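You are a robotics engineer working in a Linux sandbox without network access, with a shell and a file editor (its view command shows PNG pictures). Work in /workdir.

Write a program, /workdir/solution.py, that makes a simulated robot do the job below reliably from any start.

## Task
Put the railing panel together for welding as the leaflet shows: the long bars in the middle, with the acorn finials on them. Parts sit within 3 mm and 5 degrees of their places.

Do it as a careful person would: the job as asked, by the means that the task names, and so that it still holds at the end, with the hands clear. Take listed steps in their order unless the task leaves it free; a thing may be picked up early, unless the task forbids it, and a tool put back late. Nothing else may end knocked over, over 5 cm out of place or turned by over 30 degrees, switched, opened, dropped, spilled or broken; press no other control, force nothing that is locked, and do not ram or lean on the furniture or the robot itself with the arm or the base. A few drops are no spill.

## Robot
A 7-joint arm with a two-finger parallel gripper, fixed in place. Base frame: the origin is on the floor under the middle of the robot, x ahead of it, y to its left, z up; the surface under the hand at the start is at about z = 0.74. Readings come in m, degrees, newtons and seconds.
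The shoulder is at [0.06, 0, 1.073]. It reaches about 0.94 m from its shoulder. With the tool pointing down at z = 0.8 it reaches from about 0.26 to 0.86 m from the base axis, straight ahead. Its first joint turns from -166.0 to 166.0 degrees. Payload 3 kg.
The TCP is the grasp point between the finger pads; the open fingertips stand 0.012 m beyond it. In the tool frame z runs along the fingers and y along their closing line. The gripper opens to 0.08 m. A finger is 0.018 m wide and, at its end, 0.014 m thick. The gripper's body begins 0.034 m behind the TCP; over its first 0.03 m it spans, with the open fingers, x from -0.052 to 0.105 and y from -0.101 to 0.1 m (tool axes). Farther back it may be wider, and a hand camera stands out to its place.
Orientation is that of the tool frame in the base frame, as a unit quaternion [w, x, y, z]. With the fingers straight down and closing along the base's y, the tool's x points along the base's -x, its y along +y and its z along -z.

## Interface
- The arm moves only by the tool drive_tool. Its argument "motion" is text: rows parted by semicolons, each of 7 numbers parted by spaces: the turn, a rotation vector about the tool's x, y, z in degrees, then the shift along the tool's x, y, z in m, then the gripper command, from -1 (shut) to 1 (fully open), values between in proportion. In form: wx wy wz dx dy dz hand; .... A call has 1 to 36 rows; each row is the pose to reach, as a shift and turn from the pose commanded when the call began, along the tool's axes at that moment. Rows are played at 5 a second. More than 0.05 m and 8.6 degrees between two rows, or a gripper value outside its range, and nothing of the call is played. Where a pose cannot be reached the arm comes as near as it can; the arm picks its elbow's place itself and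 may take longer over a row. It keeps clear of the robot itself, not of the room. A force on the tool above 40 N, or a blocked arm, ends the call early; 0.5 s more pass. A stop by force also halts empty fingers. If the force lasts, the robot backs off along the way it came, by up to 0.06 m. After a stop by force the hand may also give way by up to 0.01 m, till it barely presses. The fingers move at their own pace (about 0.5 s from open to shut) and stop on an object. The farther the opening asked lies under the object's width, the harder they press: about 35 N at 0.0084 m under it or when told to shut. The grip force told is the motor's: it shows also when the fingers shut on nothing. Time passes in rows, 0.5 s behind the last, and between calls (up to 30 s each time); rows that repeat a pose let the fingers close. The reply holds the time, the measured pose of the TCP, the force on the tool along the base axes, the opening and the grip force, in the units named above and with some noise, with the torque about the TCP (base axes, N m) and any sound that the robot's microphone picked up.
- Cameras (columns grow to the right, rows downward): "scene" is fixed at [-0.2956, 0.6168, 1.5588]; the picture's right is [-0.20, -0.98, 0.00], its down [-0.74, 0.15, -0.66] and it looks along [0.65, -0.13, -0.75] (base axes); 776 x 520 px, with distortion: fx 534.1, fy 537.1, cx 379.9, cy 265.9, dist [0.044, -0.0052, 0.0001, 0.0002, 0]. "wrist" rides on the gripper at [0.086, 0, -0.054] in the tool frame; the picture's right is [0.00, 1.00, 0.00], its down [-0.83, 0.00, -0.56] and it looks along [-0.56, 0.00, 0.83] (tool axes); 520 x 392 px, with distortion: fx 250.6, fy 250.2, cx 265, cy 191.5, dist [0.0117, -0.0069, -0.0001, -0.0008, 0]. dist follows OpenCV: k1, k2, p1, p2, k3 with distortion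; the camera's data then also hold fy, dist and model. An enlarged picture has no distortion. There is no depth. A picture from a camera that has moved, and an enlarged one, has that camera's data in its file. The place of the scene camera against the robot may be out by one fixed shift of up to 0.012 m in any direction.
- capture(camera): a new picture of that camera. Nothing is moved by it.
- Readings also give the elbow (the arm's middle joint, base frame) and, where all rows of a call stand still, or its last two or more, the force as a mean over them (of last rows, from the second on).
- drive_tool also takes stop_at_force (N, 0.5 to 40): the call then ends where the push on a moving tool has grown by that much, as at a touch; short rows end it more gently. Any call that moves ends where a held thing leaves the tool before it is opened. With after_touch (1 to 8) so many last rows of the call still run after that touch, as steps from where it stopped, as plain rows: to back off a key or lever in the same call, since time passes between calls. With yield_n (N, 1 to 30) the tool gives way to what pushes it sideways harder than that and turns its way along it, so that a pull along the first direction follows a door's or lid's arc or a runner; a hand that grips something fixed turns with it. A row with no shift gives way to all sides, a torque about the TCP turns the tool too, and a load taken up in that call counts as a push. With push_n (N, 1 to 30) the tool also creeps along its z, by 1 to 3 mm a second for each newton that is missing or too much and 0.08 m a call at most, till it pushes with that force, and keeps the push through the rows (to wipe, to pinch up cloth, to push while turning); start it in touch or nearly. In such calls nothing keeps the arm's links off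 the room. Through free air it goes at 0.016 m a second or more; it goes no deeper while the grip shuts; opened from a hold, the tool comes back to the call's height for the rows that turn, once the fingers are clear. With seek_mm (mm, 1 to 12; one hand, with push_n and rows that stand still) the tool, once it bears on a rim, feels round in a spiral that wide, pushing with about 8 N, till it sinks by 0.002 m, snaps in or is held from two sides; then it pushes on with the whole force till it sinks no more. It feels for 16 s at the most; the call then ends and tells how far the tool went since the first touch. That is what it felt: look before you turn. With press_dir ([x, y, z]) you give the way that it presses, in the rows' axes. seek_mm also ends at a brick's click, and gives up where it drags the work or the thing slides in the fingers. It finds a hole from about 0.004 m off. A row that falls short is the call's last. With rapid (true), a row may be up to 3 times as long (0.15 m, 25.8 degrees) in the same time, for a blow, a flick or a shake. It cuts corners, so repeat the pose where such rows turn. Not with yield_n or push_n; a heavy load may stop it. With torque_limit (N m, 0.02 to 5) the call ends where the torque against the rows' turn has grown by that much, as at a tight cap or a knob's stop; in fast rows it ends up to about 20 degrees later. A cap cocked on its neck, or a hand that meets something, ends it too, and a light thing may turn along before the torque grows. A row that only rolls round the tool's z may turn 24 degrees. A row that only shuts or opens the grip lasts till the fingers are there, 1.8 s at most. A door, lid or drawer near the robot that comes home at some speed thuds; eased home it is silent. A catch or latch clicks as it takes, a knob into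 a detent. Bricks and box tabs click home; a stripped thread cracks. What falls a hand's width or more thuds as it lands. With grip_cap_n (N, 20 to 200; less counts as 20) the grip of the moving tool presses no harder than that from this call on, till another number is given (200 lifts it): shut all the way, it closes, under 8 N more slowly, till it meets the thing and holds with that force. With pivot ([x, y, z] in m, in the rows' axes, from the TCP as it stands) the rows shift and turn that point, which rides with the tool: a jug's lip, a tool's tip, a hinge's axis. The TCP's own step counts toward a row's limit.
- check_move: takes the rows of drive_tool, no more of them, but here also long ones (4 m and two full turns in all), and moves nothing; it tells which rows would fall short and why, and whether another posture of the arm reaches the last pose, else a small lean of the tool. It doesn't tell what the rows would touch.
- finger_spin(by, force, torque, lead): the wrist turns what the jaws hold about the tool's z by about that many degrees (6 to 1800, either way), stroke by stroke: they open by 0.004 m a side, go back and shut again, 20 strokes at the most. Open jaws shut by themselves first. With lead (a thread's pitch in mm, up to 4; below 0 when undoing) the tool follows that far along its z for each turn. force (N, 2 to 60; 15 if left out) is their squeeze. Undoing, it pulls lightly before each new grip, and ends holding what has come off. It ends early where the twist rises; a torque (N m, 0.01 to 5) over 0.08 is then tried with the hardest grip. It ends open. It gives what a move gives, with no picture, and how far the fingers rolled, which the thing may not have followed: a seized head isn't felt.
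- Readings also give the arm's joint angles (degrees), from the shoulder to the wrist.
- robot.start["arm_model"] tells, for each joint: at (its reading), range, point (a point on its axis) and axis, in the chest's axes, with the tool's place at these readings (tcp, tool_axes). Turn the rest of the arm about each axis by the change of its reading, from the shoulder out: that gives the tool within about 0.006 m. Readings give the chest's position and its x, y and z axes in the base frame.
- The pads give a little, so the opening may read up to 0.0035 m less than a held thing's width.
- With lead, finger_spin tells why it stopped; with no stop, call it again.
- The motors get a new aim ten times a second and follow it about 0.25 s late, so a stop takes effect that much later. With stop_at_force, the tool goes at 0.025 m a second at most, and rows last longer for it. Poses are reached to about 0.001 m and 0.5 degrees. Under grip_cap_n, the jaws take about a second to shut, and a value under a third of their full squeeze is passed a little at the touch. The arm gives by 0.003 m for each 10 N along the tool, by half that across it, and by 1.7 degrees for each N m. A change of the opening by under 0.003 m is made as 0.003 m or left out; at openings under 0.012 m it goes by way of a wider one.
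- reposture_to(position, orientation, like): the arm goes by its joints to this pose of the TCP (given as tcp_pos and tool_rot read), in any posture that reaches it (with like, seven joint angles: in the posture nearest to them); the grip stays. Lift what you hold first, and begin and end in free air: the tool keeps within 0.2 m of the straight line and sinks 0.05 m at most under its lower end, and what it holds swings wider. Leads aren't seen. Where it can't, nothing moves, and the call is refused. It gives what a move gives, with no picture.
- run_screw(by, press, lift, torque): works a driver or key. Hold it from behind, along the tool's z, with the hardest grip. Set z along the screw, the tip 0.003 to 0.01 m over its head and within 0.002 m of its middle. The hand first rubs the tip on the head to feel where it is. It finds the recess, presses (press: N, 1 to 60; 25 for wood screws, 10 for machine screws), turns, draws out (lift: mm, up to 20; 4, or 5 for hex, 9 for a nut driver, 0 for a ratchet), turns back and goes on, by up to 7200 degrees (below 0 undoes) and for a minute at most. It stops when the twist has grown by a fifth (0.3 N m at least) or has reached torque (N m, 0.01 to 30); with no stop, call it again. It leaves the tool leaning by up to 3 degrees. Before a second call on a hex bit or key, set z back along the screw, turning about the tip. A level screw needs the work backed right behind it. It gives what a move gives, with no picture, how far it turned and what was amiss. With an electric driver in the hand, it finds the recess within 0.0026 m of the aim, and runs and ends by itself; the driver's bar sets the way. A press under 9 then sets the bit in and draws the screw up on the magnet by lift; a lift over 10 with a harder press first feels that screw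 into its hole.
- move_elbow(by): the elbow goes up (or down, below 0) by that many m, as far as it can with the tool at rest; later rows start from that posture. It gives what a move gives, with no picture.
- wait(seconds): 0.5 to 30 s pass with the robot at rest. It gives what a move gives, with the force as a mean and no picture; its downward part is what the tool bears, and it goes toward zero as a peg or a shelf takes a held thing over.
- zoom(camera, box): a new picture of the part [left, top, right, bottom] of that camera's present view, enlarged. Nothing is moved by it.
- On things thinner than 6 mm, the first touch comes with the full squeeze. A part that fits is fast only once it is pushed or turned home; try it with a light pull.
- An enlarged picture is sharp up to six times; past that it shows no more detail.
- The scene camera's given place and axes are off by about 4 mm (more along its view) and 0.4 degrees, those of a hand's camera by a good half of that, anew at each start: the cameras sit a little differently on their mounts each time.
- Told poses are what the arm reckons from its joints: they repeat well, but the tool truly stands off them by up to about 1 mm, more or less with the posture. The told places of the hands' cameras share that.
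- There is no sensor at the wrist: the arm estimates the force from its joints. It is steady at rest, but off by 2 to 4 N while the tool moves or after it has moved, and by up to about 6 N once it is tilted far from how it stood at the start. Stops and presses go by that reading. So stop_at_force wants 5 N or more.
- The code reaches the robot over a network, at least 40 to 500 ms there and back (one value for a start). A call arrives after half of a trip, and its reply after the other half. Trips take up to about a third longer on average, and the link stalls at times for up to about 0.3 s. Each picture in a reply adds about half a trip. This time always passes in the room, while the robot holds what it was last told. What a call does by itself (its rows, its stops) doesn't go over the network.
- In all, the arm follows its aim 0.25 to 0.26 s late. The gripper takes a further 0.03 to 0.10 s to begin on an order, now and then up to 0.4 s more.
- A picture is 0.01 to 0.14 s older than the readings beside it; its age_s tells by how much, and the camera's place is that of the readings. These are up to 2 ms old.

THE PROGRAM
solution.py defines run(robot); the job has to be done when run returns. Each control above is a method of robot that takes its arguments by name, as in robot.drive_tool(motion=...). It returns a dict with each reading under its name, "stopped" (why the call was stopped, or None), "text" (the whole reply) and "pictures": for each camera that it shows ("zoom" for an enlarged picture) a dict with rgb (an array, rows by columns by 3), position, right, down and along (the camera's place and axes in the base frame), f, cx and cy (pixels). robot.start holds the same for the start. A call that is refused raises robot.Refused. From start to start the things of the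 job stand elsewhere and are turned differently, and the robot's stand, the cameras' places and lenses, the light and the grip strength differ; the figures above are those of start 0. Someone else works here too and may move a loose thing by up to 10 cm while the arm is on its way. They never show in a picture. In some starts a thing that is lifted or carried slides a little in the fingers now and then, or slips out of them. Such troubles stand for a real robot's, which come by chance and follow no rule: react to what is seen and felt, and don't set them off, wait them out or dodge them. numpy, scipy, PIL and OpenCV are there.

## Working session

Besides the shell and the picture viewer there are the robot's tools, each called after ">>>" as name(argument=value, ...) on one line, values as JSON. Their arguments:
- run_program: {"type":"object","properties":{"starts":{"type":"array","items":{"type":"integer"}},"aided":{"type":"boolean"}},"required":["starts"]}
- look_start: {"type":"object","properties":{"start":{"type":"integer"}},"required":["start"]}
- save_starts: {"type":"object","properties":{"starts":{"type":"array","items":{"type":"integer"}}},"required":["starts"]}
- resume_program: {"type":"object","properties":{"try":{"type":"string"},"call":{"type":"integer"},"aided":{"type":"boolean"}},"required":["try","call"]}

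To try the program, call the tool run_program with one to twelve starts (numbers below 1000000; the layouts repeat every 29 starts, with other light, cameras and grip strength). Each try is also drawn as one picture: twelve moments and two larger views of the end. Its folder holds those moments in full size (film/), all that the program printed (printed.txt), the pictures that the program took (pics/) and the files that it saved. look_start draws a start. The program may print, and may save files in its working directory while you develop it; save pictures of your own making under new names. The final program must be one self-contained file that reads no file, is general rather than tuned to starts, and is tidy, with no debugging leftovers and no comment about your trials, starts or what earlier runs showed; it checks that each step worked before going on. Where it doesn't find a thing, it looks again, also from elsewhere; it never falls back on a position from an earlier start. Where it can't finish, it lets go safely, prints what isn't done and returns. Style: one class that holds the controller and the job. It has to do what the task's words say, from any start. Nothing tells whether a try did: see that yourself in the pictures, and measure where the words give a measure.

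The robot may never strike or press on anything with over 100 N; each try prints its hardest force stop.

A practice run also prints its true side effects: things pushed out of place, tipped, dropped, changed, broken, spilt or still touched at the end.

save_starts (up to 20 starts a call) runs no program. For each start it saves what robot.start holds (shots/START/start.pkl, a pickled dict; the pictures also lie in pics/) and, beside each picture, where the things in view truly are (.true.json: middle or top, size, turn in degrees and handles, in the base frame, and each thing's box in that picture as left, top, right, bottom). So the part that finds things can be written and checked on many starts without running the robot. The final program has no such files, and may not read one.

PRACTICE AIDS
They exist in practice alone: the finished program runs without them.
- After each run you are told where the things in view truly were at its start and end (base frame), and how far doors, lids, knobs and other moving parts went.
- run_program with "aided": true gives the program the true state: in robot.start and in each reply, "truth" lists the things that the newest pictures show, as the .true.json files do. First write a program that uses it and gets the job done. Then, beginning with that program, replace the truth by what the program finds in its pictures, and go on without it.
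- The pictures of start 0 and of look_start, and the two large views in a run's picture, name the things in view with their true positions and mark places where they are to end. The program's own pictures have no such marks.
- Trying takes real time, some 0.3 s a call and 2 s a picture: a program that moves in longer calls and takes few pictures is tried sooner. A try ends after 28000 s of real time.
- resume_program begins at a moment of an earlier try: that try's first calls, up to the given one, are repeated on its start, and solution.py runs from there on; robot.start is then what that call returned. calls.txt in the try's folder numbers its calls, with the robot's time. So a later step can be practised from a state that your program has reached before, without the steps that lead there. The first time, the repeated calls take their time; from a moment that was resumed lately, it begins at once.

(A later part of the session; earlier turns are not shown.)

```bash
cd /workdir && cat src/plan.py
```

```text
def slot(kind, x, foot, guides=(), fall=0.0, care=400):
    """A place in the panel: along the base, and the height of the part's underside.

    With it go the bars that guide the part, how far it may slide down them by itself, and what each metre of that costs."""
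    axes = turn([np.pi / 2, 0, 0]) if kind == "ring" else np.eye(3)
    centre = np.array([x, 0, foot + np.abs(axes[2]) @ SHAPES[kind].half])
    return Record(kind=kind, centre=centre, axes=axes, guides=guides, fall=fall, care=care,
                  entry=max((BAR_TOPS[k] for k in guides), default=BASE_TOP) - foot)


BASE_TOP, BAR_FOOT = 0.036, 0.008
BARS = ["short bar", "long bar", "long bar", "short bar"]
BAR_TOPS = [BAR_FOOT + 2 * SHAPES[kind].half[2] for kind in BARS]
SLOTS = [*(slot(BARS[k], HOLES[k], BAR_FOOT) for k in (1, 2, 0, 3)),
         *(slot("sleeve", HOLES[k], BASE_TOP, [k], 0.066, 150) for k in range(4)),
         slot("rail", 0, 0.061, range(4), 0.076, 250),
         *(slot("ring", HOLES[k] + PITCH / 2, 0.076, [k, k + 1], 0.018) for k in (1, 0, 2)),
         slot("rail", 0, 0.124, range(4), 0.022),
         *(slot("ball finial", HOLES[k], BAR_TOPS[k] - 0.015, [k]) for k in (0, 3)),
         *(slot("acorn finial", HOLES[k], BAR_TOPS[k] - 0.015, [k]) for k in (1, 2))]


def hold(p, axes, width, cost):
    """A way to hold a part: the tool's pose in the part's axes."""
    return Record(p=np.array(p, float), axes=axes, width=width, cost=cost)


def leaning_holds(heights, width, leans, backs, cost=0.0):
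    """Holds across a part's axis: (height on the axis, cost) pairs, leans of the tool, and distances kept short of the axis."""
    return [hold(UP * z - back * pointing(0, lean)[:, 2], pointing(0, lean), width, cost + extra + abs(lean) / 15 + back / 0.005)
            for (z, extra), lean, back in itertools.product(heights, leans, backs)]


def rim_hold(ahead, below, cost):
    """A ring pinched by its faces, with its middle so far ahead of and below the TCP."""
    axes = turn([np.pi / 2, 0, 0]) @ pointing(0)
    return hold(-axes @ [ahead, 0, below], axes, 0.02, cost)


def least_height(axes, opening):
    """How far over the table the TCP must stay for the hand to clear it."""
    return max(0.0025 - lowest(np.zeros(3), axes, finger_boxes(opening, opening)), 0.003 - lowest(np.zeros(3), axes, PALM))


def lying_holds(kind, station, width):
    """Holds for a round part on its side, with the hand low and leaning: across it at a station on its axis, or by its ends."""
    rest, holds = lying(kind, 0), []
    for heading, at, span in ((0, station, width), (180, station, width), (90, 0, 2 * rest.shape.half[2])):
        for pitch in (0, 25, 40, 50, 55):
            axes = pointing(heading, pitch)
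            p = at * rest.axes[:, 2] * [1, 1, 0] + (least_height(axes, span) + 0.0005 - rest.p[2]) * (UP - level(heading) / 3)
            holds.append(hold(p @ rest.axes, rest.axes.T @ axes, span, 8 + pitch / 20))
    return holds


LEANS = (0, 15, -15, 30, -30, 45, -45, -60, 90)
HOLDS = {
    "long bar": leaning_holds([(0.076, 0)], 0.016, LEANS[:-1], (0, 0.013)) + leaning_holds([(0, 0)], 0.016, [90], [0.007]),
    "short bar": leaning_holds([(0.062, 0)], 0.016, LEANS[:-1], (0, 0.013)) + leaning_holds([(0, 0)], 0.016, [90], [0.007]),
    "sleeve": leaning_holds([(0.004, 0)], 0.025, (*LEANS, 54), (0, 0.003, 0.007)) + lying_holds("sleeve", 0, 0.025),
    "ball finial": leaning_holds([(-0.0055, 0), (-0.012, 0.1)], 0.024, LEANS, (0, 0.003, 0.007)) + lying_holds("ball finial", -0.012, 0.024),
    "acorn finial": leaning_holds([(-0.0065, 0), (-0.013, 0.1)], 0.024, LEANS, (0, 0.003, 0.007)) + lying_holds("acorn finial", -0.013, 0.024),
    "rail": [hold([x, 0, z], pointing(0, lean), 0.03, abs(lean) / 10 + abs(x) / 0.01 + extra)
             for x in (0, -0.033, 0.033) for lean in (0, 15, -15, 30, -30) for z, extra in ((0.0072, 0), (0.01, 2.5))],
    "ring": [rim_hold(0, 0.026, 0), rim_hold(0, 0.03, 1), rim_hold(0.013, 0.0295, 1), rim_hold(-0.013, 0.029, 1),
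             hold([-0.003, 0, 0.013], pointing(0, 57), 0.048, 5),
             *leaning_holds([(0, 0)], 0.048, (0, 30, 45, 60, 90, -60, -45, -30), [0.008], 1)],
}
# Turns about the vertical and about the tool's x that the closing fingers make good, with their costs.
SKEWS = [(turn(UP * np.radians(yaw)), turn([np.radians(roll), 0, 0]), cost)
         for yaw, roll, cost in ((0, 0, 0), (0, 7, 5), (0, -7, 5), (18, 0, 6.5), (-18, 0, 6.5), (0, 13, 7.5), (0, -13, 7.5))]
# Margins that the hand keeps from other things, with their costs.
MARGINS = ((0.012, 0.0), (0.006, 1.0), (0.003, 2.5), (0.0015, 4.0))
# How much wider than a part the fingers open for it, as a rule and in a tight spot.
GAPE, TIGHT_GAPE = 0.016, 0.007


def alike(body):
    """All the attitudes in which a part is the same as in its own."""
    step = {"rail": 180, "ring": 5}.get(body.kind, 15)
    ends = [np.eye(3)] if "finial" in body.kind else [np.eye(3), np.diag([1.0, -1.0, -1.0])]
    return [body.axes @ turn(UP * np.radians(a)) @ end for a in range(0, 360, step) for end in ends]


def strain(p, axes):
    """How awkward a tool pose is for the arm; infinite if it is out of reach."""
    if axes[2, 2] > -0.45 or abs(axes[2, 1]) > 0.24:
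        return np.inf
    arm, tilt = posture(p, axes), angle_between(axes[:, 2], -UP)
    spin = max(abs(arm.spin), abs(wrap(attitude(axes)[0] - bearing(p) - 225)))
    if not (0.27 < arm.stretch < 0.709 and spin < 156 and 14 < arm.bend < 135 and arm.twist < 100 and radius_of(arm.wrist) > 0.19):
        return np.inf
    return (max(arm.stretch - 0.69, 0) / 0.015 + max(spin - 110, 0) / 60 + max(30 - arm.bend, 0) / 10 + arm.twist / 90
            + tilt / 25 + (tilt / 35) ** 2 + 10 * abs(axes[2, 1]))


def rise_needed(p, axes, openings, margin, points, floor):
    """How far the hand and arm must rise from a pose to keep a margin from the points and to clear the table."""
    fingers, palm = finger_boxes(*openings, margin), grown(PALM, margin)
    frames = [(p, axes, np.vstack([fingers, palm])), *arm_frames(p, axes, margin + 0.004)]
    return max(-headroom(frames, points), floor + least_height(axes, openings[1]) - p[2])


def clear_of(part, p, axes, opening):
    """Whether the hand can go straight up from a part without touching it."""
    return headroom([(p, axes, np.vstack([finger_boxes(opening, opening), grown(PALM, 0.002)]))], tops([part])) >= 0


def cheapest(options, judge, limit):
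    """The best of (cost, option) pairs below a limit, where judging one gives (further cost, result)."""
    best = (limit, None)
    for cost, option in sorted(options, key=lambda pair: pair[0]):
        if cost >= best[0]:
            break
        extra, result = judge(option, best[0] - cost)
        if cost + extra < best[0]:
            best = (cost + extra, result)
    return best if best[1] else (np.inf, None)


def plan_pick(part, grip, points, floor, limit):
    """The best tool pose and opening with which to take a part with a hold."""
    upright = part.shape.solids[0].round and abs(part.axes[2, 2]) > 0.9
    poses = [(extra, (part.p + axes @ grip.p, yaw @ axes @ grip.axes @ roll)) for axes in alike(part) if abs((axes @ grip.axes)[2, 1]) < 0.15
             for yaw, roll, extra in (SKEWS[:1] if upright else SKEWS) if extra < limit]

    def judge(pose, _):
        for gape, (margin, cost) in zip((GAPE, GAPE, GAPE, TIGHT_GAPE), MARGINS):
            opening = grip.width + gape
            if rise_needed(*pose, (opening, opening), margin, points, floor) <= 0:
                return (cost * GAPE / gape, (*pose, opening)) if clear_of(part, *pose, opening) else (np.inf, None)
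        return np.inf, None

    return cheapest([(extra + strain(*pose), pose) for extra, pose in poses], judge, limit)


def plan_release(goal, grip, points, floor, limit, now=None):
    """The best tool pose, coming from the axes `now`, at which a held part is at its goal; with the height at which to let go."""
    poses = [(goal.body.p + axes @ grip.p, axes @ grip.axes) for axes in alike(goal.body)]
    openings = (grip.width, grip.width + GAPE)

    def judge(pose, _):
        best = (np.inf, None)
        for margin, cost in reversed(MARGINS):
            rise = max(rise_needed(*pose, openings, margin, points, floor), 0)
            if rise > goal.fall + 1e-6:
                break
            if cost + rise * goal.care < best[0]:
                best = (cost + rise * goal.care, Record(p=pose[0], axes=pose[1], margin=margin, rise=rise))
        return best if best[1] and clear_of(goal.body, *pose, openings[1]) else (np.inf, None)

    return cheapest([(strain(p, axes) + (0 if now is None else turn_between(now, axes) / 200), (p, axes))
                     for p, axes in poses if abs(axes[2, 1]) < 0.07], judge, limit)


def plan_move(parts, goal, bodies, floor):
    """The best way to take one of some like parts, from among all the bodies, and bring it to a goal; with its cost."""
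    def around(p, without):
        return tops([body for body in neighbours(p, bodies, 0.4) if body is not without])

    near_goal, near_parts = around(goal.body.p, parts[0] if len(parts) == 1 else None), [around(part.p, part) for part in parts]

    def judge(grip, limit):
        release_cost, release = plan_release(goal, grip, near_goal, floor, limit)
        best = (np.inf, None)
        for part, points in zip(parts, near_parts) if release else ():
            cost, pick = plan_pick(part, grip, points, floor, min(limit, best[0]) - release_cost)
            if pick:
                best = (cost + release_cost, Record(part=part, grip=grip, pick=pick, release=release))
        return best

    return cheapest([(grip.cost, grip) for grip in HOLDS[parts[0].kind]], judge, 60)


def centre_line(body):
    return body.p + np.outer(np.linspace(-1, 1, 7), long_axis(body) * body.shape.half.max())


def comfort(body, points, base, table):
    """The least free room around a part on the table, and how well it lies there for the hand."""
    line = centre_line(body)
    rooms = np.minimum(np.linalg.norm(points[:, :2] - line[:, None, :2], axis=2).min(axis=1), table_inset(table, line))
    ease = np.minimum(rooms, 0.09).mean() + 0.5 * min(distance(base, body.p), 0.2) - max(abs(radius_of(body.p) - 0.57) - 0.15, 0)
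    return rooms.min(), ease


def slides(part, others, base, table):
    """For each heading, the free slide that brings a part to where it lies best: heading, length and gain."""
    points = tops(neighbours(part.p, others, 0.5))
    present = comfort(part, points, base, table)[1]
    least_inset = min(table_inset(table, centre_line(part)).min() - 0.006, 0.03)
    for way in np.arange(0, 360, 22.5) + heading_of(long_axis(part)):
        gains = []
        for length in np.arange(0.02, 0.21, 0.02):
            body = moved(part, part.p + length * level(way))
            if clashes(body, others) or table_inset(table, centre_line(body)).min() < least_inset:
                break
            gains.append((length, comfort(body, points, base, table)[1] - present - 0.15 * length))
        for length, gain in best_of(gains):
            yield way, length, gain


def shoves(part, own, way, base, floor):
    """Ways to set the fingertips behind a part, to push it along a heading or to tip a rail off its edge."""
    ahead, long = level(way), part.shape.half.max() > 0.05
    slant = abs(ahead @ long_axis(part))
    if long and 0.2 < slant < 0.95:
        return
    broadside = long and slant < 0.5
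    tipping = broadside and part.kind == "rail" and abs(part.axes[2, 2]) < 0.5
    rear = part.p + ahead * ((own - part.p) @ ahead).min()
    headings = np.append(way + np.arange(0, 360, 90), heading_of(base.axes[:, 1]) + np.array([0, 180]))
    for heading, pitch in itertools.product(headings, (0, 20, -20, 40, 52)):
        axes, opening = pointing(heading, pitch), 0.05 * (broadside and abs(ahead @ level(heading)) > 0.99)
        tips = finger_boxes(opening, opening)[::len(FINGER), CORNERS, range(3)].reshape(-1, 3) @ axes.T
        p = rear - ahead * ((tips @ ahead).max() + 0.008)
        p[2] = floor + (0.02 if tipping else 0.003) - tips[:, 2].min()
        yield Record(p=p, axes=axes, opening=opening, squeeze=opening, run_up=0.008, worth=0.05 * tipping)


def drags(part, own):
    """Ways to take a long part between the fingertips, anywhere along it, to draw it over the table."""
    along = long_axis(part)
    if part.shape.half.max() < 0.05 or abs(along[2]) > 0.3:
        return
    opening = np.ptp(own @ level(heading_of(along) + 90)) + TIGHT_GAPE
    for station, about, pitch, depth in itertools.product(np.linspace(-0.9, 0.9, 7), (0, 180), (0, 25, -25), (0.004, 0.001)):
        axes = pointing(heading_of(along) + about, pitch)
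        p = part.p + along * station * part.shape.half.max() - UP * (depth + lowest(np.zeros(3), axes, FINGER))
        yield Record(p=p, axes=axes, opening=opening, squeeze=0.0, run_up=0.0, worth=0.01 + depth - 0.005 * abs(station))


def plan_push(part, others, base, table):
    """The best way to slide a part over the table to where it lies better, or to tip a rail off its edge."""
    points, own, pushes = tops(neighbours(part.p, others, 0.5)), tops([part]), []
    for way, length, gain in slides(part, others, base, table):
        for push in itertools.chain(shoves(part, own, way, base, table.z), drags(part, own)):
            push.shift = level(way) * (length + push.run_up)
            if max(gain, gain + push.worth - 0.02) > 0.005:
                pushes.append((max(strain(push.p, push.axes), strain(push.p + push.shift, push.axes)) - 200 * (gain + push.worth), push))

    def judge(push, _):
        stations = [(0, np.vstack([points, own])), *((t, points) for t in np.linspace(0.125, 1, 8))]
        free = all(rise_needed(push.p + t * push.shift, push.axes, (push.opening,) * 2, 0.002, near, table.z) <= 0 for t, near in stations)
        return (0, push) if free else (np.inf, None)

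    return cheapest(pushes, judge, 40)[1]
```

```bash
cd /workdir && sed -n 1,320p src/main.py
```

```text
class Setback(Exception):
    """A step did not work, and the table has to be looked over before the next attempt."""


class PanelBuilder:
    """Drives the arm and builds the railing panel."""

    TABLE_HEIGHT = 0.74
    SMALL_PARTS = ("sleeve", "ring", "ball finial", "acorn finial")
    # Where successive attempts at a place aim: mm along and across the panel.
    AIMS = ((0, 0), (0, 0), (0, 1.2), (0, -1.2), (1.2, 0), (-1.2, 0))

    def __init__(self, robot):
        self.robot = robot
        self.read(robot.start)
        self.aim, self.opening = (self.p, self.axes), 0.08
        camera = robot.start["pictures"]["wrist"]
        self.lens = Record(eye=(camera["position"] - self.p) @ self.axes, f=camera["f"], centre=np.array([camera["cx"], camera["cy"]]),
                           axes=self.axes.T @ np.column_stack([camera[name] for name in ("right", "down", "along")]),
                           size=np.array(camera["rgb"].shape[1::-1]))
        self.mount, self.floor = np.zeros(6), self.TABLE_HEIGHT
        self.table = self.base = self.load = None
        self.fixtures, self.loose, self.placed = [], [], []
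        self.surveys = self.setbacks = 0
        self.mishap = self.p

    # Moving

    def read(self, reply):
        w, x, y, z = reply["tool_rot"]
        self.p, self.axes = np.array(reply["tcp_pos"]), Rotation.from_quat([x, y, z, w]).as_matrix()
        self.width, self.elbow, self.joints = reply["width"], np.array(reply["elbow"]), reply["joint angles"]

    def play(self, poses, step=0.04, **options):
        """Goes through poses in steps of at most the given length; false if a force ended that early."""
        rows, (p, axes) = [], self.aim
        for next_p, next_axes in poses:
            rotation = turn_vector(axes.T @ next_axes)
            count = int(max(np.linalg.norm(next_p - p) / step, turn_between(axes, next_axes) / 8.2)) + 1
            rows += [(p + (next_p - p) * t, axes @ turn(rotation * t)) for t in np.arange(1, count + 1) / count]
            p, axes = next_p, next_axes
        while rows:
            p, axes = self.aim
            count = 1
            while count < min(len(rows), 36) and turn_between(axes, rows[count][1]) < 165:
                count += 1
            batch, rows = rows[:count], rows[count:]
            numbers = [[*np.degrees(turn_vector(axes.T @ a)), *((q - p) @ axes), self.opening / 0.04 - 1] for q, a in batch]
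            reply = self.robot.drive_tool(motion="; ".join(" ".join(f"{n:.5f}" for n in row) for row in numbers), **options)
            self.read(reply)
            astray = np.linalg.norm(self.p - batch[-1][0]) > 0.012 or turn_between(self.axes, batch[-1][1]) > 4
            self.aim = (self.p, self.axes) if reply["stopped"] or astray else batch[-1]
            if self.load and (self.width < 0.008 or "left the tool" in str(reply["stopped"])):
                kind, self.load, self.mishap = self.load.kind, None, self.p
                raise Setback(f"the {kind} slipped out of the fingers")
            if reply["stopped"] or astray:
                return False
        return True

    def go(self, *poses, step=0.04):
        """Goes through poses in free air and comes to rest at the last, where the reckoned aim is trued by the readings."""
        if not self.play([*poses, poses[-1]], step):
            raise Setback("the arm was stopped on its way")
        p, axes = self.aim
        self.aim = (p + 0.25 * (self.p - p), turn(0.25 * turn_vector(self.axes @ axes.T)) @ axes)

    def feel(self, p, axes, force):
        """Creeps straight down to a pose from over it; false if it met something before."""
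        if self.play([(np.append(p[:2], self.aim[0][2] - 0.001), axes), (p, axes)], 0.005, stop_at_force=force):
            return True
        self.aim = (np.append(p[:2], self.p[2]), axes)
        return False

    def rise(self, height):
        self.go((self.aim[0] + height * UP, self.aim[1]), step=0.012)

    def set_opening(self, opening):
        self.opening = min(opening, 0.08)
        self.play([self.aim])

    def safe_height(self, p, axes, points):
        """The least height at which the arm, and what it holds, pass well over everything at a place."""
        margin, widest = 0.02, max(self.width, self.opening)
        frames = [(p, axes, np.vstack([finger_boxes(-2 * margin, widest + 2 * margin, margin) + [[0], [1]] * UP * 0.012, grown(PALM, margin)]))]
        if self.load:
            half = self.load.shape.half
            frames.append((p + axes @ self.load.p, axes @ self.load.axes, grown(np.array([[-half, half]]), margin)))
        over_table = self.floor + 0.035 - min(lowest(*frame) for frame in frames)
        return p[2] + max(over_table, -headroom(frames + arm_frames(p, axes, margin), points))

    def fly(self, p, axes):
        """Rises, swings round the robot over all that is in the way, and ends at a pose or as far above it as is safe."""
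        ends = [self.aim, (p, axes)]
        places = np.array([[bearing(q), radius_of(q)] for q, _ in ends])
        attitudes = np.array([attitude(a) for _, a in ends])
        attitudes[:, 0] = places[:, 0] + 225 + wrap(attitudes[:, 0] - places[:, 0] - 225)
        if abs(attitudes[1, 0] - attitudes[0, 0]) > 40:
            attitudes = np.array([attitudes[0], attitudes[0] * [1, 0, 0], attitudes[1] * [1, 0, 0], attitudes[1]])
        turned = np.append(0, np.cumsum(np.linalg.norm(np.diff(attitudes, axis=0), axis=1) + 1e-3))
        length = np.hypot(np.radians(places[1, 0] - places[0, 0]) * places[:, 1].max(), places[1, 1] - places[0, 1])
        points, route, needs = tops(self.obstacles()), [], []
        for t in np.linspace(0, 1, int(max(length / 0.03, turned[-1] / 7.5)) + 2):
            lean = pointing(*(np.interp(t * turned[-1], turned, column) for column in attitudes.T))
            q = polar(*(places[0] + t * (places[1] - places[0])), self.aim[0][2] + t * (p[2] - self.aim[0][2]))
            if 0 < t < 1:
                q = within_reach(np.append(q[:2], min(self.aim[0][2], p[2])) if self.load else q, lean)
            route.append((q, lean))
            needs.append(max(self.safe_height(q, lean, points), q[2]))
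        needs = ndimage.maximum_filter1d(needs, 3)
        heights = np.minimum(np.maximum.accumulate(needs), np.maximum.accumulate(needs[::-1])[::-1])
        self.go(*[(np.append(q[:2], z), lean) for (q, lean), z in zip(route[:1] + route, [heights[0], *heights])])
        if self.elbow[2] < posture(self.p, self.axes).elbow[2] - 0.02:
            self.read(self.robot.move_elbow(by=0.2))

    def travel(self, p, axes):
        """Flies over a pose whose way down is known to be free, and sinks to it."""
        self.fly(p, axes)
        if self.p[2] > p[2] + 0.003:
            self.go((p, axes), step=0.025)

    def withdraw(self):
        """Goes to a place high over the table."""
        self.fly(polar(bearing(self.p), 0.54, self.floor + 0.34), pointing(bearing(self.p) + 225))

    def unwind(self):
        """Brings the first and third joints back to their middle once they have drifted far against each other."""
        if abs(self.joints[2]) > 55:
            self.withdraw()
            x, y, z, w = Rotation.from_matrix(self.axes).as_quat()
            like = [bearing(self.p), self.joints[1] * np.cos(np.radians(self.joints[2])), 0.0, *self.joints[3:]]
            with contextlib.suppress(self.robot.Refused):
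                self.read(self.robot.reposture_to(position=self.p.tolist(), orientation=[w, x, y, z], like=like))
                self.aim = (self.p, self.axes)

    # What is known

    def seat(self, place):
        """The part as it sits at a place in the panel."""
        return thing(place.kind, self.base.p + self.base.axes @ place.centre, self.base.axes @ place.axes)

    def panel(self):
        return [self.base, *map(self.seat, self.placed)] if self.base else []

    def obstacles(self, without=None):
        return self.fixtures + self.panel() + [part for part in self.loose if part is not without]

    def held(self):
        """A list of the held part, where it is now; empty if there is none."""
        return [moved(self.load, self.p + self.axes @ self.load.p, self.axes @ self.load.axes)] if self.load else []

    def open_places(self):
        """The places that are still to be filled, in the leaflet's order."""
        return [place for place in SLOTS if not any(place is other for other in self.placed)]

    def missing(self, kind):
        """How many parts of a kind are neither in the panel, nor in the hand, nor known to lie about."""
        return sum(place.kind == kind for place in SLOTS) - sum(body.kind == kind for body in self.placed + self.loose + self.held())

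    # Seeing

    def look(self, target=None, radius=0.0):
        """A wrist picture: the whole view, or enlarged to a radius around a target."""
        size = self.lens.size
        centre, half = size / 2, size / 2
        if target is not None:
            pixel, depth = project(self.lens, (target - self.p) @ self.axes)
            half = half * np.clip(radius * self.lens.f / depth / half[1], 1 / 6, 1)
            centre = np.clip(pixel, half, size - half)
        reply = self.robot.zoom(camera="wrist", box=[int(round(n)) for n in (*(centre - half), *(centre + half))])
        return wrist_view(reply["pictures"]["zoom"], self.mount, self.p, self.axes, self.width, self.held())

    def sweep(self):
        """Pictures of the whole table from above, taken from other places each time."""
        radius, offset = ((0.58, 0), (0.66, 11), (0.6, -6), (0.7, 5))[self.surveys % 4]
        self.surveys += 1
        first, views = bearing(self.base.p if self.base else self.p) + offset, []
        for way, rows in ((-1, slice(0, 50)), (1, slice(60, 170))):
            for angle in first + 22 * way * np.arange(way > 0, 6):
                if abs(angle) > 120:
                    break
                self.unwind()
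                self.fly(polar(angle, radius, self.floor + 0.33), pointing(angle + 270, 22))
                views.append(self.look())
                if (blueness(views[-1])[rows] > 0.3).mean() < 0.2:
                    break
        return views

    def examine(self, p, radius=0.07, across=None):
        """Two enlarged pictures of a place from above; from the two sides of a block, if one is given."""
        heading = bearing(p) + 270
        if across:
            heading = bearing(p) + 245 + wrap(heading_of(across.axes[:, 1]) - bearing(p) - 245, 180)
        axes, views = pointing(heading, 22), []
        for ahead, aside in ((0.01, 0.03), (-0.13, -0.03)):
            q = p + ahead * level(heading) + aside * (-1) ** self.surveys * level(heading + 90)
            self.fly(within_reach(polar(bearing(q), max(radius_of(q), 0.36), max(self.floor + 0.22, p[2] + 0.14)), axes), axes)
            views.append(self.look(p, radius))
        return views

    def find_base(self, views):
        """Finds the table, the leaflet and the base."""
        self.table = find_table(views, self.floor)
        self.fixtures = find_leaflet(views, self.table) + [body for body in self.fixtures if body.shape.tone == "wood"]
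        if self.base and self.refit_base(best_views(views, self.base.p)):
            return
        found = find_block("base", views, self.table, self.fixtures)
        if not found:
            raise Setback("the base is not to be seen")
        self.base = found[0]

    def refit_base(self, views, search=True):
        """Measures the base again where it was, and searches near there if need be; false if it is not found."""
        start = moved(self.base, np.append(self.base.p[:2], self.floor))
        base, share = fit(start, views, self.panel()[1:], [(d, 0.001) for d in FLAT] + [(UP, 0.0007)], [(UP, 0.12)], 0.005)
        if share < 0.6 and search:
            base, share = best_of([(base, share + 0.05), settle(start, views, self.panel()[1:], 0.008)])[0]
        if share > 0.5:
            self.base = base
        return share > 0.5

    def calibrate(self):
        """Finds how the wrist camera sits on its mount from pictures of the base in several attitudes."""
        views, middle = [], self.base.p + BASE_TOP * UP
        for heading, pitch in ((270, 30), (330, 0), (255, 0), (180, 0), (105, 0), (105, 30)):
            self.fly(middle + 0.21 * UP, pointing(bearing(middle) + heading, pitch))
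            views.append(self.look(middle, 0.12))
        mount, base, share = calibrate(moved(self.base, np.append(self.base.p[:2], self.floor)), views)
        if share < 0.55:
            raise Setback("the base does not look the same from all sides")
        self.mount, self.base, self.floor = mount, base, base.p[2]

    def find_bars(self, rack):
        """Notes the bars that stand in a rack."""
        others = [part for part in self.loose if not ("bar" in part.kind and part.axes[2, 2] > 0.9 and distance(rack, part.p) < 0.07)]
        self.loose = others + rack_bars(rack, "long bar")
        views = self.examine(rack.p + 0.14 * UP, 0.1, rack)
        self.loose = others
        self.loose += bars_in(rack, views, self.table, self.obstacles())

    def find_lying(self, kind, views):
        """Notes a rail or a bar that lies on the table, flat or propped on something; false if there is none."""
        rest, known = steady_rests(kind, self.floor)[0], self.obstacles()
        body, match, _ = spot_block(rest, views, self.table, known)
        if match < 0.3:
            return False
        close = self.examine(body.p, 0.17) + best_views(views, body.p, 2)
        clear = [telling(view, self.table, known) for view in close]
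        part, share = refind(body, close, known, 0.012)
        merit = share + overlap(part, close, self.table, clear)
        if merit < 1.52:
            propped, share = find_propped(moved(body, np.append(body.p[:2], rest.p[2])), close, known, (0, 0.012, 0.025, 0.04, 0.06))
            part, merit = best_of([(part, merit), (propped, share + overlap(propped, close, self.table, clear) - 0.1)])[0]
        if found := merit + match > 1.6:
            self.loose.append(part)
        return found

    def study(self, p):
        """Looks closely at a place and notes the parts that are there; returns the pictures."""
        views = self.examine(p)
        for seed in places_near(p, 0.05, strange_places(views, self.table, self.obstacles())):
            if not taken(seed, self.obstacles()):
                bars = [kind for kind in BARS[:2] if self.missing(kind) > 0]
                part, merit = identify(seed, views, self.table, self.obstacles(), [*self.SMALL_PARTS, *bars])
                if merit > 0.52:
                    self.loose.append(part)
        return views

    def find_small_things(self, places):
        """Studies places in turn; what is seen there but is no part is noted as something to keep away from."""
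        studies = []
        while places := [p for p in places if not taken(p, self.obstacles())]:
            nearest = min(places, key=lambda p: np.linalg.norm(p - self.p))
            studies.append((nearest, self.study(nearest)))
            places = [p for p in places if np.linalg.norm(p - nearest) > 0.025]
        for p, views in studies:
            seeds = places_near(p, 0.05, strange_places(views, self.table, self.obstacles()))
            self.fixtures += [thing("unknown", seed) for seed in seeds]

    def search_ledges(self, kind):
        """Looks for a small part on top of the panel, the rack and the tray, around where the last part was lost."""
        known = [body for body in self.obstacles() if body.kind != "unknown"]
        seeds = sorted((p for p in ledges(known) if not taken(p, known)), key=lambda p: np.linalg.norm((p - self.mishap)[:2]))[:70]
        while seeds:
            middle, views = seeds[0], self.examine(seeds[0])
            part, merit = best_of(identify(p, views, self.table, known, [kind]) for p in seeds if np.linalg.norm(p - middle) < 0.05)[0]
            if merit > 0.58:
                self.fixtures = [body for body in self.fixtures if body.kind != "unknown" or distance(body, part.p) > 0.05]
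                self.loose.append(part)
                return
            seeds = [p for p in seeds if np.linalg.norm(p - middle) >= 0.05]

    def find_large_things(self, views):
        """Notes the tray, the rack, the bars and the rails, and keeps the parts that have stayed where they were."""
        before, self.loose = self.loose, []
        for kind in ("tray", "rack"):
            others = [body for body in self.fixtures if body.kind != kind]
            if found := find_block(kind, views, self.table, others + self.panel()):
                self.fixtures = others + found
        self.loose = [part for part in before if still_there(part, views, self.table, self.obstacles() + before)]
        for rack in [body for body in self.fixtures if body.kind == "rack"]:
            if self.missing("long bar") or self.missing("short bar"):
                self.find_bars(rack)
        for kind in ("rail", "long bar", "short bar"):
            while self.missing(kind) > 0 and self.find_lying(kind, views):
                pass

    def check_panel(self):
        """Looks whether the part that was under way has got to its place, and whether the rings and finials are still at theirs."""
        for place in self.open_places()[:1]:
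            if self.missing(place.kind) > 0 and self.misfit(place)[0] < 3:
                self.placed.append(place)
        for place in [place for place in self.placed if self.missing(place.kind) < 0]:
            if self.misfit(place)[0] > 3:
                self.placed = [other for other in self.placed if other is not place]

    def survey(self):
        """Looks over the whole table and notes where everything is."""
        views = self.sweep()
```

```bash
cd /workdir && sed -n 321,625p src/main.py; cat src/drops.py src/rec.py src/tail.py
```

```text
        self.find_base(views)
        if not self.mount.any():
            self.calibrate()
            for view in views:
                mount_view(view, self.mount)
                view.fields.pop("table")
            self.find_base(views)
        earlier = [part.p for part in self.loose if part.kind in self.SMALL_PARTS]
        self.find_large_things(views)
        self.find_small_things(strange_places(views, self.table, self.obstacles()) + earlier)
        self.check_panel()

    def measure_load(self, views):
        """Measures how the held part sits in the fingers; false if it cannot be made out."""
        views = [Record(**{**vars(view), "usable": view.frame}) for view in views]
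        x, y, z = self.axes.T
        covers, (part,) = [views[0].hand, *self.panel()], self.held()
        best = (None, 0.0)
        for angles, enough in (((0,), 0.75), ((-2, 2, -5, 5), 0.55), ((-9, 9, -14, 14, -20, 20, -30, 30), 0.0)):
            for swivel in (turn(y * np.radians(angle)) for angle in angles):
                guess = slide(moved(part, self.p + swivel @ (part.p - self.p), swivel @ part.axes), views, covers, [x, z], 0.008)[0]
                fitted = fit(guess, views, covers, [(x, 0.002), (z, 0.002), (y, 0.001)], [(y, 3), (x, 1), (z, 0.3)], 0.002)
                best = max(best, fitted, key=lambda pair: pair[1])
            if best[1] > enough:
                break
        part, share = best
        if share > 0.4:
            self.load = moved(part, (part.p - self.p) @ self.axes, self.axes.T @ part.axes)
        return share > 0.4

    def locate(self, place, views):
        """Where pictures show a place, going by the base and by the tips of the bars that guide the part."""
        found, shifts = self.refit_base(views, search=not place.guides), []
        for k in place.guides:
            bar = thing(BARS[k], self.base.p + self.base.axes @ [HOLES[k], 0, (BAR_FOOT + BAR_TOPS[k]) / 2])
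            covers = [body for body in self.panel() + self.held() if np.linalg.norm(body.p - bar.p) > 0.001]
            tip = slide(tip_of(bar), views, covers, FLAT, 0.004)[0]
            tip, share = fit(tip, views, covers, [(d, 0.003) for d in FLAT] + [(UP, 0.0003)])
            if share > 0.55:
                shifts.append((tip.p - bar.p) * [1, 1, 0])
        if not found and not shifts:
            raise Setback("the base is not where it was")
        seat = self.seat(place)
        return moved(seat, seat.p + np.mean(shifts, axis=0)) if shifts and not (found and place.kind == "ring") else seat

    def misfit(self, place):
        """By how many tolerances pictures show a part off its place, infinite if they don't show it there; and the part."""
        seat = self.seat(place)
        views = self.examine(seat.p, seat.shape.reach + 0.02, self.base)
        covers = [self.base, *(self.seat(other) for other in self.placed if other is not place)]
        turns = [(UP, 5)] if place.kind in ("ring", "rail") else [(d, 1) for d in FLAT]
        guesses = (seat, slide(seat, views, covers, FLAT, 0.008 if place.kind == "ring" else 0.003)[0])
        part, share = best_of(fit(guess, views, covers, [(d, 0.002) for d in FLAT] + [(UP, 0.001)], turns) for guess in guesses)[0]
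        return max(np.linalg.norm(part.p - seat.p) / 0.003, turn_between(part.axes, seat.axes) / 5) if share > 0.45 else np.inf, part

    # Handling

    def pick(self, move):
        """Takes a part, looking at it and at the room around it on the way down."""
        part, others = move.part, self.obstacles(without=move.part)
        p, axes, self.opening = move.pick
        near = neighbours(part.p, others, 0.15)
        just_over = tops([part])[:, 2].max() + 0.007 - lowest(p, axes, finger_boxes(self.opening, self.opening))
        self.travel(p + 0.075 * UP, axes)
        for next_height in (just_over, 0):
            view = self.look()
            seen, share = refind(part, [view], near, 0.012)
            if share < 0.33 or share + overlap(seen, [view], self.table, [telling(view, self.table, others)]) < 1:
                if self.setbacks < 4:
                    raise Setback(f"the {part.kind} is not where it was")
                seen = part
            if self.setbacks < 2 and places_near(p, 0.07, strange_places([view], self.table, others + [seen], outlined)):
                raise Setback(f"something new lies next to the {part.kind}")
            change = seen.axes @ part.axes.T
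            p, axes, part = np.append((seen.p + change @ (p - part.p))[:2], p[2]), change @ axes, seen
            if next_height:
                self.go((p + 0.07 * UP, axes), (p + next_height * UP, axes), step=0.02)
        if not self.feel(p, axes, 9):
            if self.p[2] > p[2] + 0.002:
                raise Setback(f"the hand met something on its way to the {part.kind}")
            self.rise(0.001)
        self.set_opening(0.0)
        if abs(self.width + 0.0005 - move.grip.width) > 0.0045:
            raise Setback(f"the fingers did not close on the {part.kind}")
        self.loose = [other for other in self.loose if other is not move.part]
        self.load = moved(part, -move.grip.p @ move.grip.axes, move.grip.axes.T)
        self.rise(0.035)

    def way_down(self, goal):
        """How to let the held part go at a goal, as it sits in the fingers now; None if the hand has no room."""
        grip = hold(-self.load.p @ self.load.axes, self.load.axes.T, self.width + 0.0005, 0)
        return plan_release(goal, grip, tops(neighbours(goal.body.p, self.obstacles(), 0.4)), self.floor, 60, self.axes)[1]

    def way_in(self, place, seat):
        release = self.way_down(Record(body=seat, fall=place.fall, care=place.care))
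        if not release:
            raise Setback(f"the hand has no room to set the {place.kind} in")
        return release

    def beside_panel(self, p, gap):
        """A point to the side of the panel: on the hand's side, unless the table ends there."""
        across = self.base.axes[:, 1] * np.copysign(gap, (self.p - self.base.p) @ self.base.axes[:, 1])
        return max((p + across, p - across), key=lambda q: min(table_inset(self.table, q), 0.03))

    def line_up(self, place):
        """Brings the held part just over the way into its place; returns how to let it go there.

        The place is measured in the same pictures as the part, unless the part would hide it or the camera look level."""
        lift, seat = UP * (place.entry + 0.02), self.seat(place)
        mouth = seat.p + lift - UP * (np.abs(seat.axes[2]) @ seat.shape.half)
        release = self.way_in(place, seat)
        heading, pitch, _ = attitude(release.axes)
        in_sight = place.kind != "rail" and -32 < pitch < 22
        if place.kind == "rail":
            self.fly(within_reach(self.beside_panel(release.p + lift + 0.08 * UP, 0.14), release.axes), release.axes)
            seat = self.locate(place, [self.look()])
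        elif np.linalg.norm((release.p - self.p)[:2]) > 0.1:
            self.fly(within_reach(self.beside_panel(release.p + lift, 0.09), release.axes), release.axes)
        if place.kind != "rail" and not in_sight:
            self.fly(release.p + lift - 0.032 * level(heading), pointing(heading, max(pitch, 15)))
            seat = self.locate(place, [self.look(), self.look(mouth - 0.02 * UP, 0.04)])
        for _ in range(4):
            self.travel(release.p + lift, release.axes)
            views = [self.look()] if place.kind == "rail" else [self.look(), self.look(mouth, 0.04)]
            if not self.measure_load(views):
                raise Setback(f"the {place.kind} sits askew in the fingers")
            if in_sight:
                seat = self.locate(place, views)
            release = self.way_in(place, seat)
            if np.linalg.norm(release.p + lift - self.p) < 0.008 and turn_between(self.axes, release.axes) < 4:
                return release
        raise Setback(f"the {place.kind} does not hold still in the fingers")

    def insert(self, place):
        """Lowers the held part into its place as far as the hand has room, and lets it go."""
        for aim in self.AIMS:
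            release = self.line_up(place)
            p, axes = release.p + self.base.axes @ [*aim, 0] / 1000, release.axes
            self.go((p + UP * (place.entry + 0.006), axes))
            mouth = self.load.p - axes[2] * (np.abs(place.axes[2]) @ self.load.shape.half)
            miss = (self.p - self.aim[0] + (self.axes - self.aim[1]) @ mouth) * [1, 1, 0]
            self.feel(p - miss + UP * (release.rise or -0.002), axes, 9)
            if place.kind == "rail":
                self.measure_load([self.look()])
            if self.p[2] < p[2] + release.rise + 0.005 and (place.kind != "rail" or abs(self.held()[0].axes[2, 0]) < 0.03):
                self.let_go()
                return
            self.rise(0.01)
        raise Setback(f"the {place.kind} does not go in")

    def let_go(self):
        self.load = None
        self.set_opening(self.width + GAPE)
        self.rise(0.03)

    def set_down(self, goal):
        """Puts the held part down on a free spot of the table; false if the hand can't hold it that way."""
        if not (release := self.way_down(goal)):
            return False
        self.travel(release.p + 0.05 * UP, release.axes)
        view = self.look()
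        measured = self.measure_load([view])
        things = [q for q in strange_places([view], self.table, self.obstacles() + self.held(), outlined) if distance(goal.body, q) < 0.04]
        if not things:
            if not (release := self.way_down(goal)):
                return False
            self.travel(release.p + (0.02 if measured else 0.05) * UP, release.axes)
            self.feel(release.p + UP * (release.rise - 0.0005), release.axes, 7)
            if not measured or self.p[2] < release.p[2] + release.rise + 0.006:
                self.let_go()
                self.loose.append(goal.body)
                return True
        self.fixtures += [thing("unknown", q) for q in things or [goal.body.p]]
        raise Setback(f"the spot for the {self.load.kind} is taken")

    def resting_places(self, part, rests=None, fall=0.003):
        """Goals on free spots of the table, away from the panel, where a part can be taken again with ease."""
        points = tops(self.obstacles(without=part))
        spots = [polar(bearing(self.base.p) + a, r, 0) for a in range(-80, 81, 4) for r in np.arange(0.44, 0.7, 0.03)]
        for rest in rests or steady_rests(part.kind, self.floor):
            for heading in (90, 270, 135, 45, 225, 315, 0, 180)[:1 if stands(rest) else 8]:
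                rated = []
                for spot in spots:
                    body = moved(rest, rest.p + spot, turn(UP * np.radians(bearing(spot) + heading)) @ rest.axes)
                    room, ease = comfort(body, points, self.base, self.table)
                    if room > 0.045:
                        rated.append((body, ease - 0.1 * np.linalg.norm(body.p - part.p)))
                if rated:
                    yield Record(body=best_of(rated)[0][0], fall=fall, care=1000)

    def put_aside(self):
        """Empties the hand on a free spot of the table: with the part at rest if that can be, else as it hangs."""
        for part in self.held():
            hanging = moved(part, UP * (self.floor - (part.shape.skin @ part.axes[2]).min()))
            if not any(map(self.set_down, itertools.chain(self.resting_places(part), self.resting_places(part, [hanging], 0.03)))):
                raise Setback(f"there is no spot to put the {part.kind} down")

    def push_clear(self, part):
        """Slides a part that can't be gripped to where it lies more freely; false if there is no way to."""
        if not (push := plan_push(part, self.obstacles(without=part), self.base, self.table)):
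            return False
        self.opening = push.opening
        self.travel(push.p + 0.06 * UP, push.axes)
        if self.feel(push.p, push.axes, 9):
            self.set_opening(push.squeeze)
            self.play([(push.p + push.shift, push.axes)], 0.005, stop_at_force=14)
            self.set_opening(push.opening)
            self.go((self.aim[0] - push.run_up / 2 * unit(push.shift), push.axes))
        self.rise(0.05)
        self.set_opening(0.06)
        self.survey()
        return True

    def restage(self, part, good_for=lambda body: True):
        """Moves a part to a spot that serves the purpose better; false if there is no way to."""
        for goal in self.resting_places(part):
            if good_for(goal.body) and (move := plan_move([part], goal, self.obstacles(), self.floor)[1]):
                self.pick(move)
                if not self.set_down(goal):
                    self.put_aside()
                return True
        return False

    def plan_for(self, parts, place, bodies):
        """The best move of one of the parts to a place, with some of the allowed slide kept in hand; and its cost."""
        goal = Record(body=self.seat(place), fall=max(place.fall - 0.004, 0), care=place.care)
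        return plan_move(parts, goal, bodies, self.floor)

    def make_room(self):
        """Before the bars go up, moves the parts that they would keep the hand from."""
        for part in [part for part in self.loose if "bar" not in part.kind and distance(self.base, part.p) < 0.16]:
            step = max(k for k, place in enumerate(SLOTS) if place.kind == part.kind)
            later = [*self.fixtures, self.base, *map(self.seat, SLOTS[:step])]
            nearer = moved(part, part.p + 0.008 * level(heading_of(self.base.p - part.p)))
            if not self.plan_for([nearer], SLOTS[step], later)[1]:
                self.restage(part, lambda body: self.plan_for([body], SLOTS[step], later)[1])

    def prepare(self, place):
        """The move that brings a part to a place; a part that lies badly, or another one in its way, is put aside first."""
        if self.setbacks == 2 and place.kind in self.SMALL_PARTS and not any(part.kind == place.kind for part in self.loose):
            self.search_ledges(place.kind)
        for _ in range(6):
            parts = sorted((part for part in self.loose if part.kind == place.kind), key=lambda part: radius_of(part.p))
            if not parts:
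                raise Setback(f"no {place.kind} is to be seen")
            if move := self.plan_for(parts, place, self.obstacles())[1]:
                return move
            if not any(self.restage(part, lambda body: self.plan_for([body], place, self.obstacles(without=part))[1]) for part in parts):
                in_the_way = [other for part in parts for other in neighbours(part.p, self.loose, 0.06) if other.kind != place.kind]
                if not any(map(self.restage, in_the_way)) and not any(map(self.push_clear, parts)):
                    break
        raise Setback(f"the hand cannot get at the {place.kind}")

    def install(self, place):
        """Brings a part to its place and checks that it sits there; one that sits a little off is set in again."""
        self.unwind()
        if not self.placed:
            self.make_room()
        move = self.prepare(place)
        for _ in range(3):
            self.pick(move)
            self.insert(place)
            self.placed.append(place)
            misfit, part = self.misfit(place)
            if misfit < 1:
                return
            self.placed.pop()
            if misfit == np.inf:
                raise Setback(f"the {place.kind} is not seen at its place")
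            if not (move := self.plan_for([part], place, self.obstacles())[1]):
                break
        print(f"The {place.kind} sits a little off its place.")
        self.placed.append(place)

    def clear_hand(self):
        """Gets the hand away from where a step failed, and empties it."""
        if not self.load:
            self.set_opening(self.opening or max(self.width + TIGHT_GAPE, 0.03))
        self.rise(0.03)
        self.put_aside()

    def attempt(self, *steps):
        """Takes steps in turn; false if one of them met a setback."""
        try:
            for step in steps:
                step()
        except (Setback, self.robot.Refused) as setback:
            print(f"Setback: {setback}.")
            self.setbacks += 1
            return False
        return True

    def assemble(self):
        while places := self.open_places():
            self.install(places[0])
            self.setbacks = 0

    def build(self):
        """Does the job, starting over with a fresh look after each setback, and leaves the hand empty and clear."""
        done = self.attempt(self.survey, self.assemble)
        while not done and self.setbacks < 8:
            done = self.attempt(self.clear_hand, self.survey, self.assemble)
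        any(self.attempt(self.clear_hand, self.withdraw) for _ in range(3))
        if places := self.open_places():
            print("Not done:", ", ".join(place.kind for place in places))


def job(robot):
    """dev: opens the gripper at random moments of a carry"""
    rng=np.random.default_rng(int(abs(robot.start['tcp_pos'][0]*1e4+robot.start['tcp_pos'][1]*1e7+robot.start['pictures']['wrist']['f']*1e3))+SEED)
    B=PanelBuilder(robot);inner=robot._r
    st=Record(rows=0,at=None,load=False,done={})
    class Wrap:
        def __getattr__(s,n): return getattr(inner,n)
        def drive_tool(s,motion,**k):
            rows=[r.split() for r in motion.split(';')]
            if B.load and not st.load:
                kind=B.load.kind;st.rows=0;st.at=None
                if st.done.get(kind,0)<1 and rng.random()<DROP.get(kind,0): st.at=int(rng.integers(3,24))
            st.load=bool(B.load)
            if B.load and st.at is not None and 'stop_at_force' not in k:
                if st.rows+len(rows)>st.at:
                    j=st.at-st.rows;kind=B.load.kind;st.done[kind]=st.done.get(kind,0)+1;st.at=None
                    rows=(rows+[list(rows[-1]) for _ in range(3)])[:min(j+3,36)]
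                    for r in rows[j:]: r[6]='%.3f'%min((B.width+0.008)/0.04-1,1)
                    inner.drive_tool(motion='; '.join(' '.join(r) for r in rows))
                    r=inner.drive_tool(motion='0 0 0 0 0 0 %s'%rows[-1][6]);r['stopped']='the held thing left the tool'
                    note('DROP',kind,robot.tag,np.array(r['tcp_pos'])*1e3);return r
                st.rows+=len(rows)
            return inner.drive_tool(motion=motion,**k)
    robot._r=Wrap()
    B.build()
SEED=0
DROP={'long bar':.15,'short bar':.15,'sleeve':.25,'rail':.3,'ring':.3,'ball finial':.35,'acorn finial':.35}


# ---- development only ----
import pickle, time, traceback
class Recorder:
    def __init__(s, robot):
        s._r = robot; s.start = robot.start; s.Refused = robot.Refused; s.log = []; s.last = robot.start; s.tag = ''; s.truth = {}
        s._keep('start', {}, robot.start)
    def _keep(s, name, k, r):
        pics = {c: {a: b for a, b in p.items() if a != 'rgb'} for c, p in r.get('pictures', {}).items()}
        for c, p in r.get('pictures', {}).items():
            pics[c]['file'] = 'p%03d_%s.png' % (len(s.log), c)
        if 'tcp_pos' in r: s.last = r
        s.log.append(dict(name=name, args=k, tag=s.tag, pics=pics, reply={a: b for a, b in r.items() if a != 'pictures'},
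                          tcp=s.last['tcp_pos'], rot=s.last['tool_rot'], width=s.last['width']))
    def __getattr__(s, name):
        f = getattr(s._r, name)
        def call(**k):
            r = f(**k); s._keep(name, k, r); return r
        return call
    def save(s):
        pickle.dump(s.log, open('log.pkl', 'wb'))
def run(robot):
    robot=Recorder(robot)
    import io,contextlib
    buf=io.StringIO();G=globals();t0=time.time()
    np.set_printoptions(precision=1,suppress=True,linewidth=200)
    def desc(b): return '%s %s z%s h%.0f'%(b.kind,np.round(b.p*1e3,1),np.round(b.axes[:,2],2).tolist(),heading_of(b.axes[:,0]))
    def note(*a): print('[%d %.0fs]'%(len(robot.log)-1,robot.last['time_s']),*a)
    G['note']=note
    def hook(owner,name,before=None,after=None):
        if owner and not hasattr(owner,name): return
        f=getattr(owner,name) if owner else G[name]
        def g(*a,**k):
            old=robot.tag
            if owner and name in TAGS: robot.tag=name
            c=before(*a,**k) if before else None
            try: r=f(*a,**k)
            finally: robot.tag=old
            if after: after(r,c,*a,**k)
            return r
        if owner: setattr(owner,name,g)
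        else: G[name]=g
    TAGS=('sweep','calibrate','study','find_bars','pick','line_up','insert','set_down','misfit','clear_hand','push_clear','search_ledges','find_lying','unwind')
    P=PanelBuilder;S=Record(share=None,shares=[],merits=[])
    def keep(r,c,*a,**k): S.share=round(r[1],2);S.shares.append(S.share)
    hook(None,'fit',after=keep)
    hook(None,'identify',after=lambda r,c,*a:S.merits.append(round(r[1],2)))
    hook(P,'search_ledges',before=lambda s,k:S.merits.clear(),after=lambda r,c,s,k:note('ledges',k,[desc(b) for b in s.loose if b.kind==k],len(S.merits),sorted(S.merits)[-4:]))
    for n in ('sweep','find_bars','clear_hand','insert','unwind'): hook(P,n)
    hook(P,'calibrate',after=lambda r,c,s:note('mount',s.mount*1e3,desc(s.base)))
    def surveyed(r,c,s):
        note('survey', 'cpu %.0f'%time.process_time(),'missing',{k:s.missing(k) for k in HOLDS if s.missing(k)},[b.kind if b.kind!='unknown' else (b.p[:2]*1e3).round().tolist() for b in s.fixtures],desc(s.base))
        print('     ','; '.join('%s%s %.0f %.0f'%(b.kind[:5],'' if (abs(b.axes[2,2])>.9)!=(b.kind=='ring') else '(toppled)',*b.p[:2]*1e3) for b in s.loose))
    hook(P,'survey',after=surveyed)
    hook(P,'study',before=lambda s,p,**k:(S.merits.clear(),list(s.loose+s.fixtures))[1],after=lambda r,c,s,p,**k:note('study',p*1e3,k or '',[desc(b) for b in s.loose+s.fixtures if not any(b is o for o in c)],S.merits))
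    hook(P,'install',before=lambda s,p:note('=====',p.kind,round(p.centre[0],3)))
    hook(P,'pick',before=lambda s,m:(S.shares.clear(),note('pick',desc(m.part),'att',attitude(m.pick[1]),'grip',m.grip.p*1e3,'rel',attitude(m.release.axes),m.release.margin,round(m.release.rise,3))),after=lambda r,c,s,m:note('  gripped',s.width,S.shares))
    hook(P,'measure_load',before=lambda s,v:(S.shares.clear(),s.load)[1],after=lambda r,c,s,v:note('  load',(s.load.p-c.p)*1e3,np.degrees(turn_vector(s.load.axes@c.axes.T)),r,max(S.shares)))
    hook(P,'locate',before=lambda s,*a:(S.shares.clear(),s.base)[1],after=lambda r,c,s,p,v:note('  base',(s.base.p-c.p)*1e3,'%.2f'%wrap(heading_of(s.base.axes[:,0])-heading_of(c.axes[:,0])),'tips',(r.p-s.seat(p).p)*1e3,S.shares))
    hook(P,'line_up',after=lambda r,c,s,p:note('  release',attitude(r.axes),r.margin,round(r.rise,4)))
    hook(P,'feel',after=lambda r,c,s,p,*a:note('  feel',r,(s.p-p)*1e3,robot.last['ft_force']))
    def fitted(r,c,s,p,*a):
        seat=s.seat(p);note('  misfit',p.kind,round(r[0],2),S.shares[-2:],(r[1].p-seat.p)@s.base.axes*1e3,np.degrees(turn_vector(r[1].axes@seat.axes.T))@s.base.axes)
    hook(P,'misfit',after=fitted)
    hook(P,'set_down',before=lambda s,g:note('set down',desc(g.body)))
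    def played(r,c,s,*a,**k):
        if not r and 'stop_at_force' not in k: note('  STOP',robot.last['stopped'],robot.last['joint angles'],robot.last['ft_force'])
    hook(P,'play',after=played)
    hook(P,'push_clear',before=lambda s,p:note('push',desc(p)))
    hook(None,'plan_push',after=lambda r,c,*a:note('  plan',r and (r.p*1e3,attitude(r.axes),r.shift*1e3,r.opening,r.squeeze)))
    hook(P,'find_lying',before=lambda s,*a:S.shares.clear(),after=lambda r,c,s,k,v:note('lying',k,r and desc(s.loose[-1]),S.shares))
    hook(P,'withdraw',before=lambda s:note('withdraw',s.joints))
    def looked(r,c,s,*a,**k): robot.log[-1]['world']=dict(mount=s.mount,things=[(b.kind,b.p,b.axes) for b in s.obstacles()],load=s.load and (s.load.kind,s.load.p,s.load.axes),floor=s.floor,white=s.table and s.table.white)
    hook(P,'look',after=looked)
    with contextlib.redirect_stdout(buf):
        try: (G.get('job') or (lambda r:PanelBuilder(r).build()))(robot)
        except Exception: traceback.print_exc(file=buf)
        note('thuds',[(i,l['tag']) for i,l in enumerate(robot.log) if 'thud' in l['reply'].get('text','')])
        note('end real %.0f cpu %.0f'%(time.time()-t0,time.process_time()))
    open('out.txt','w').write(buf.getvalue()); robot.save()
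    print('\n'.join(l for l in buf.getvalue().split('\n') if l.startswith(('Setback','Not done','The ')) or 'Error' in l)[-600:])
```

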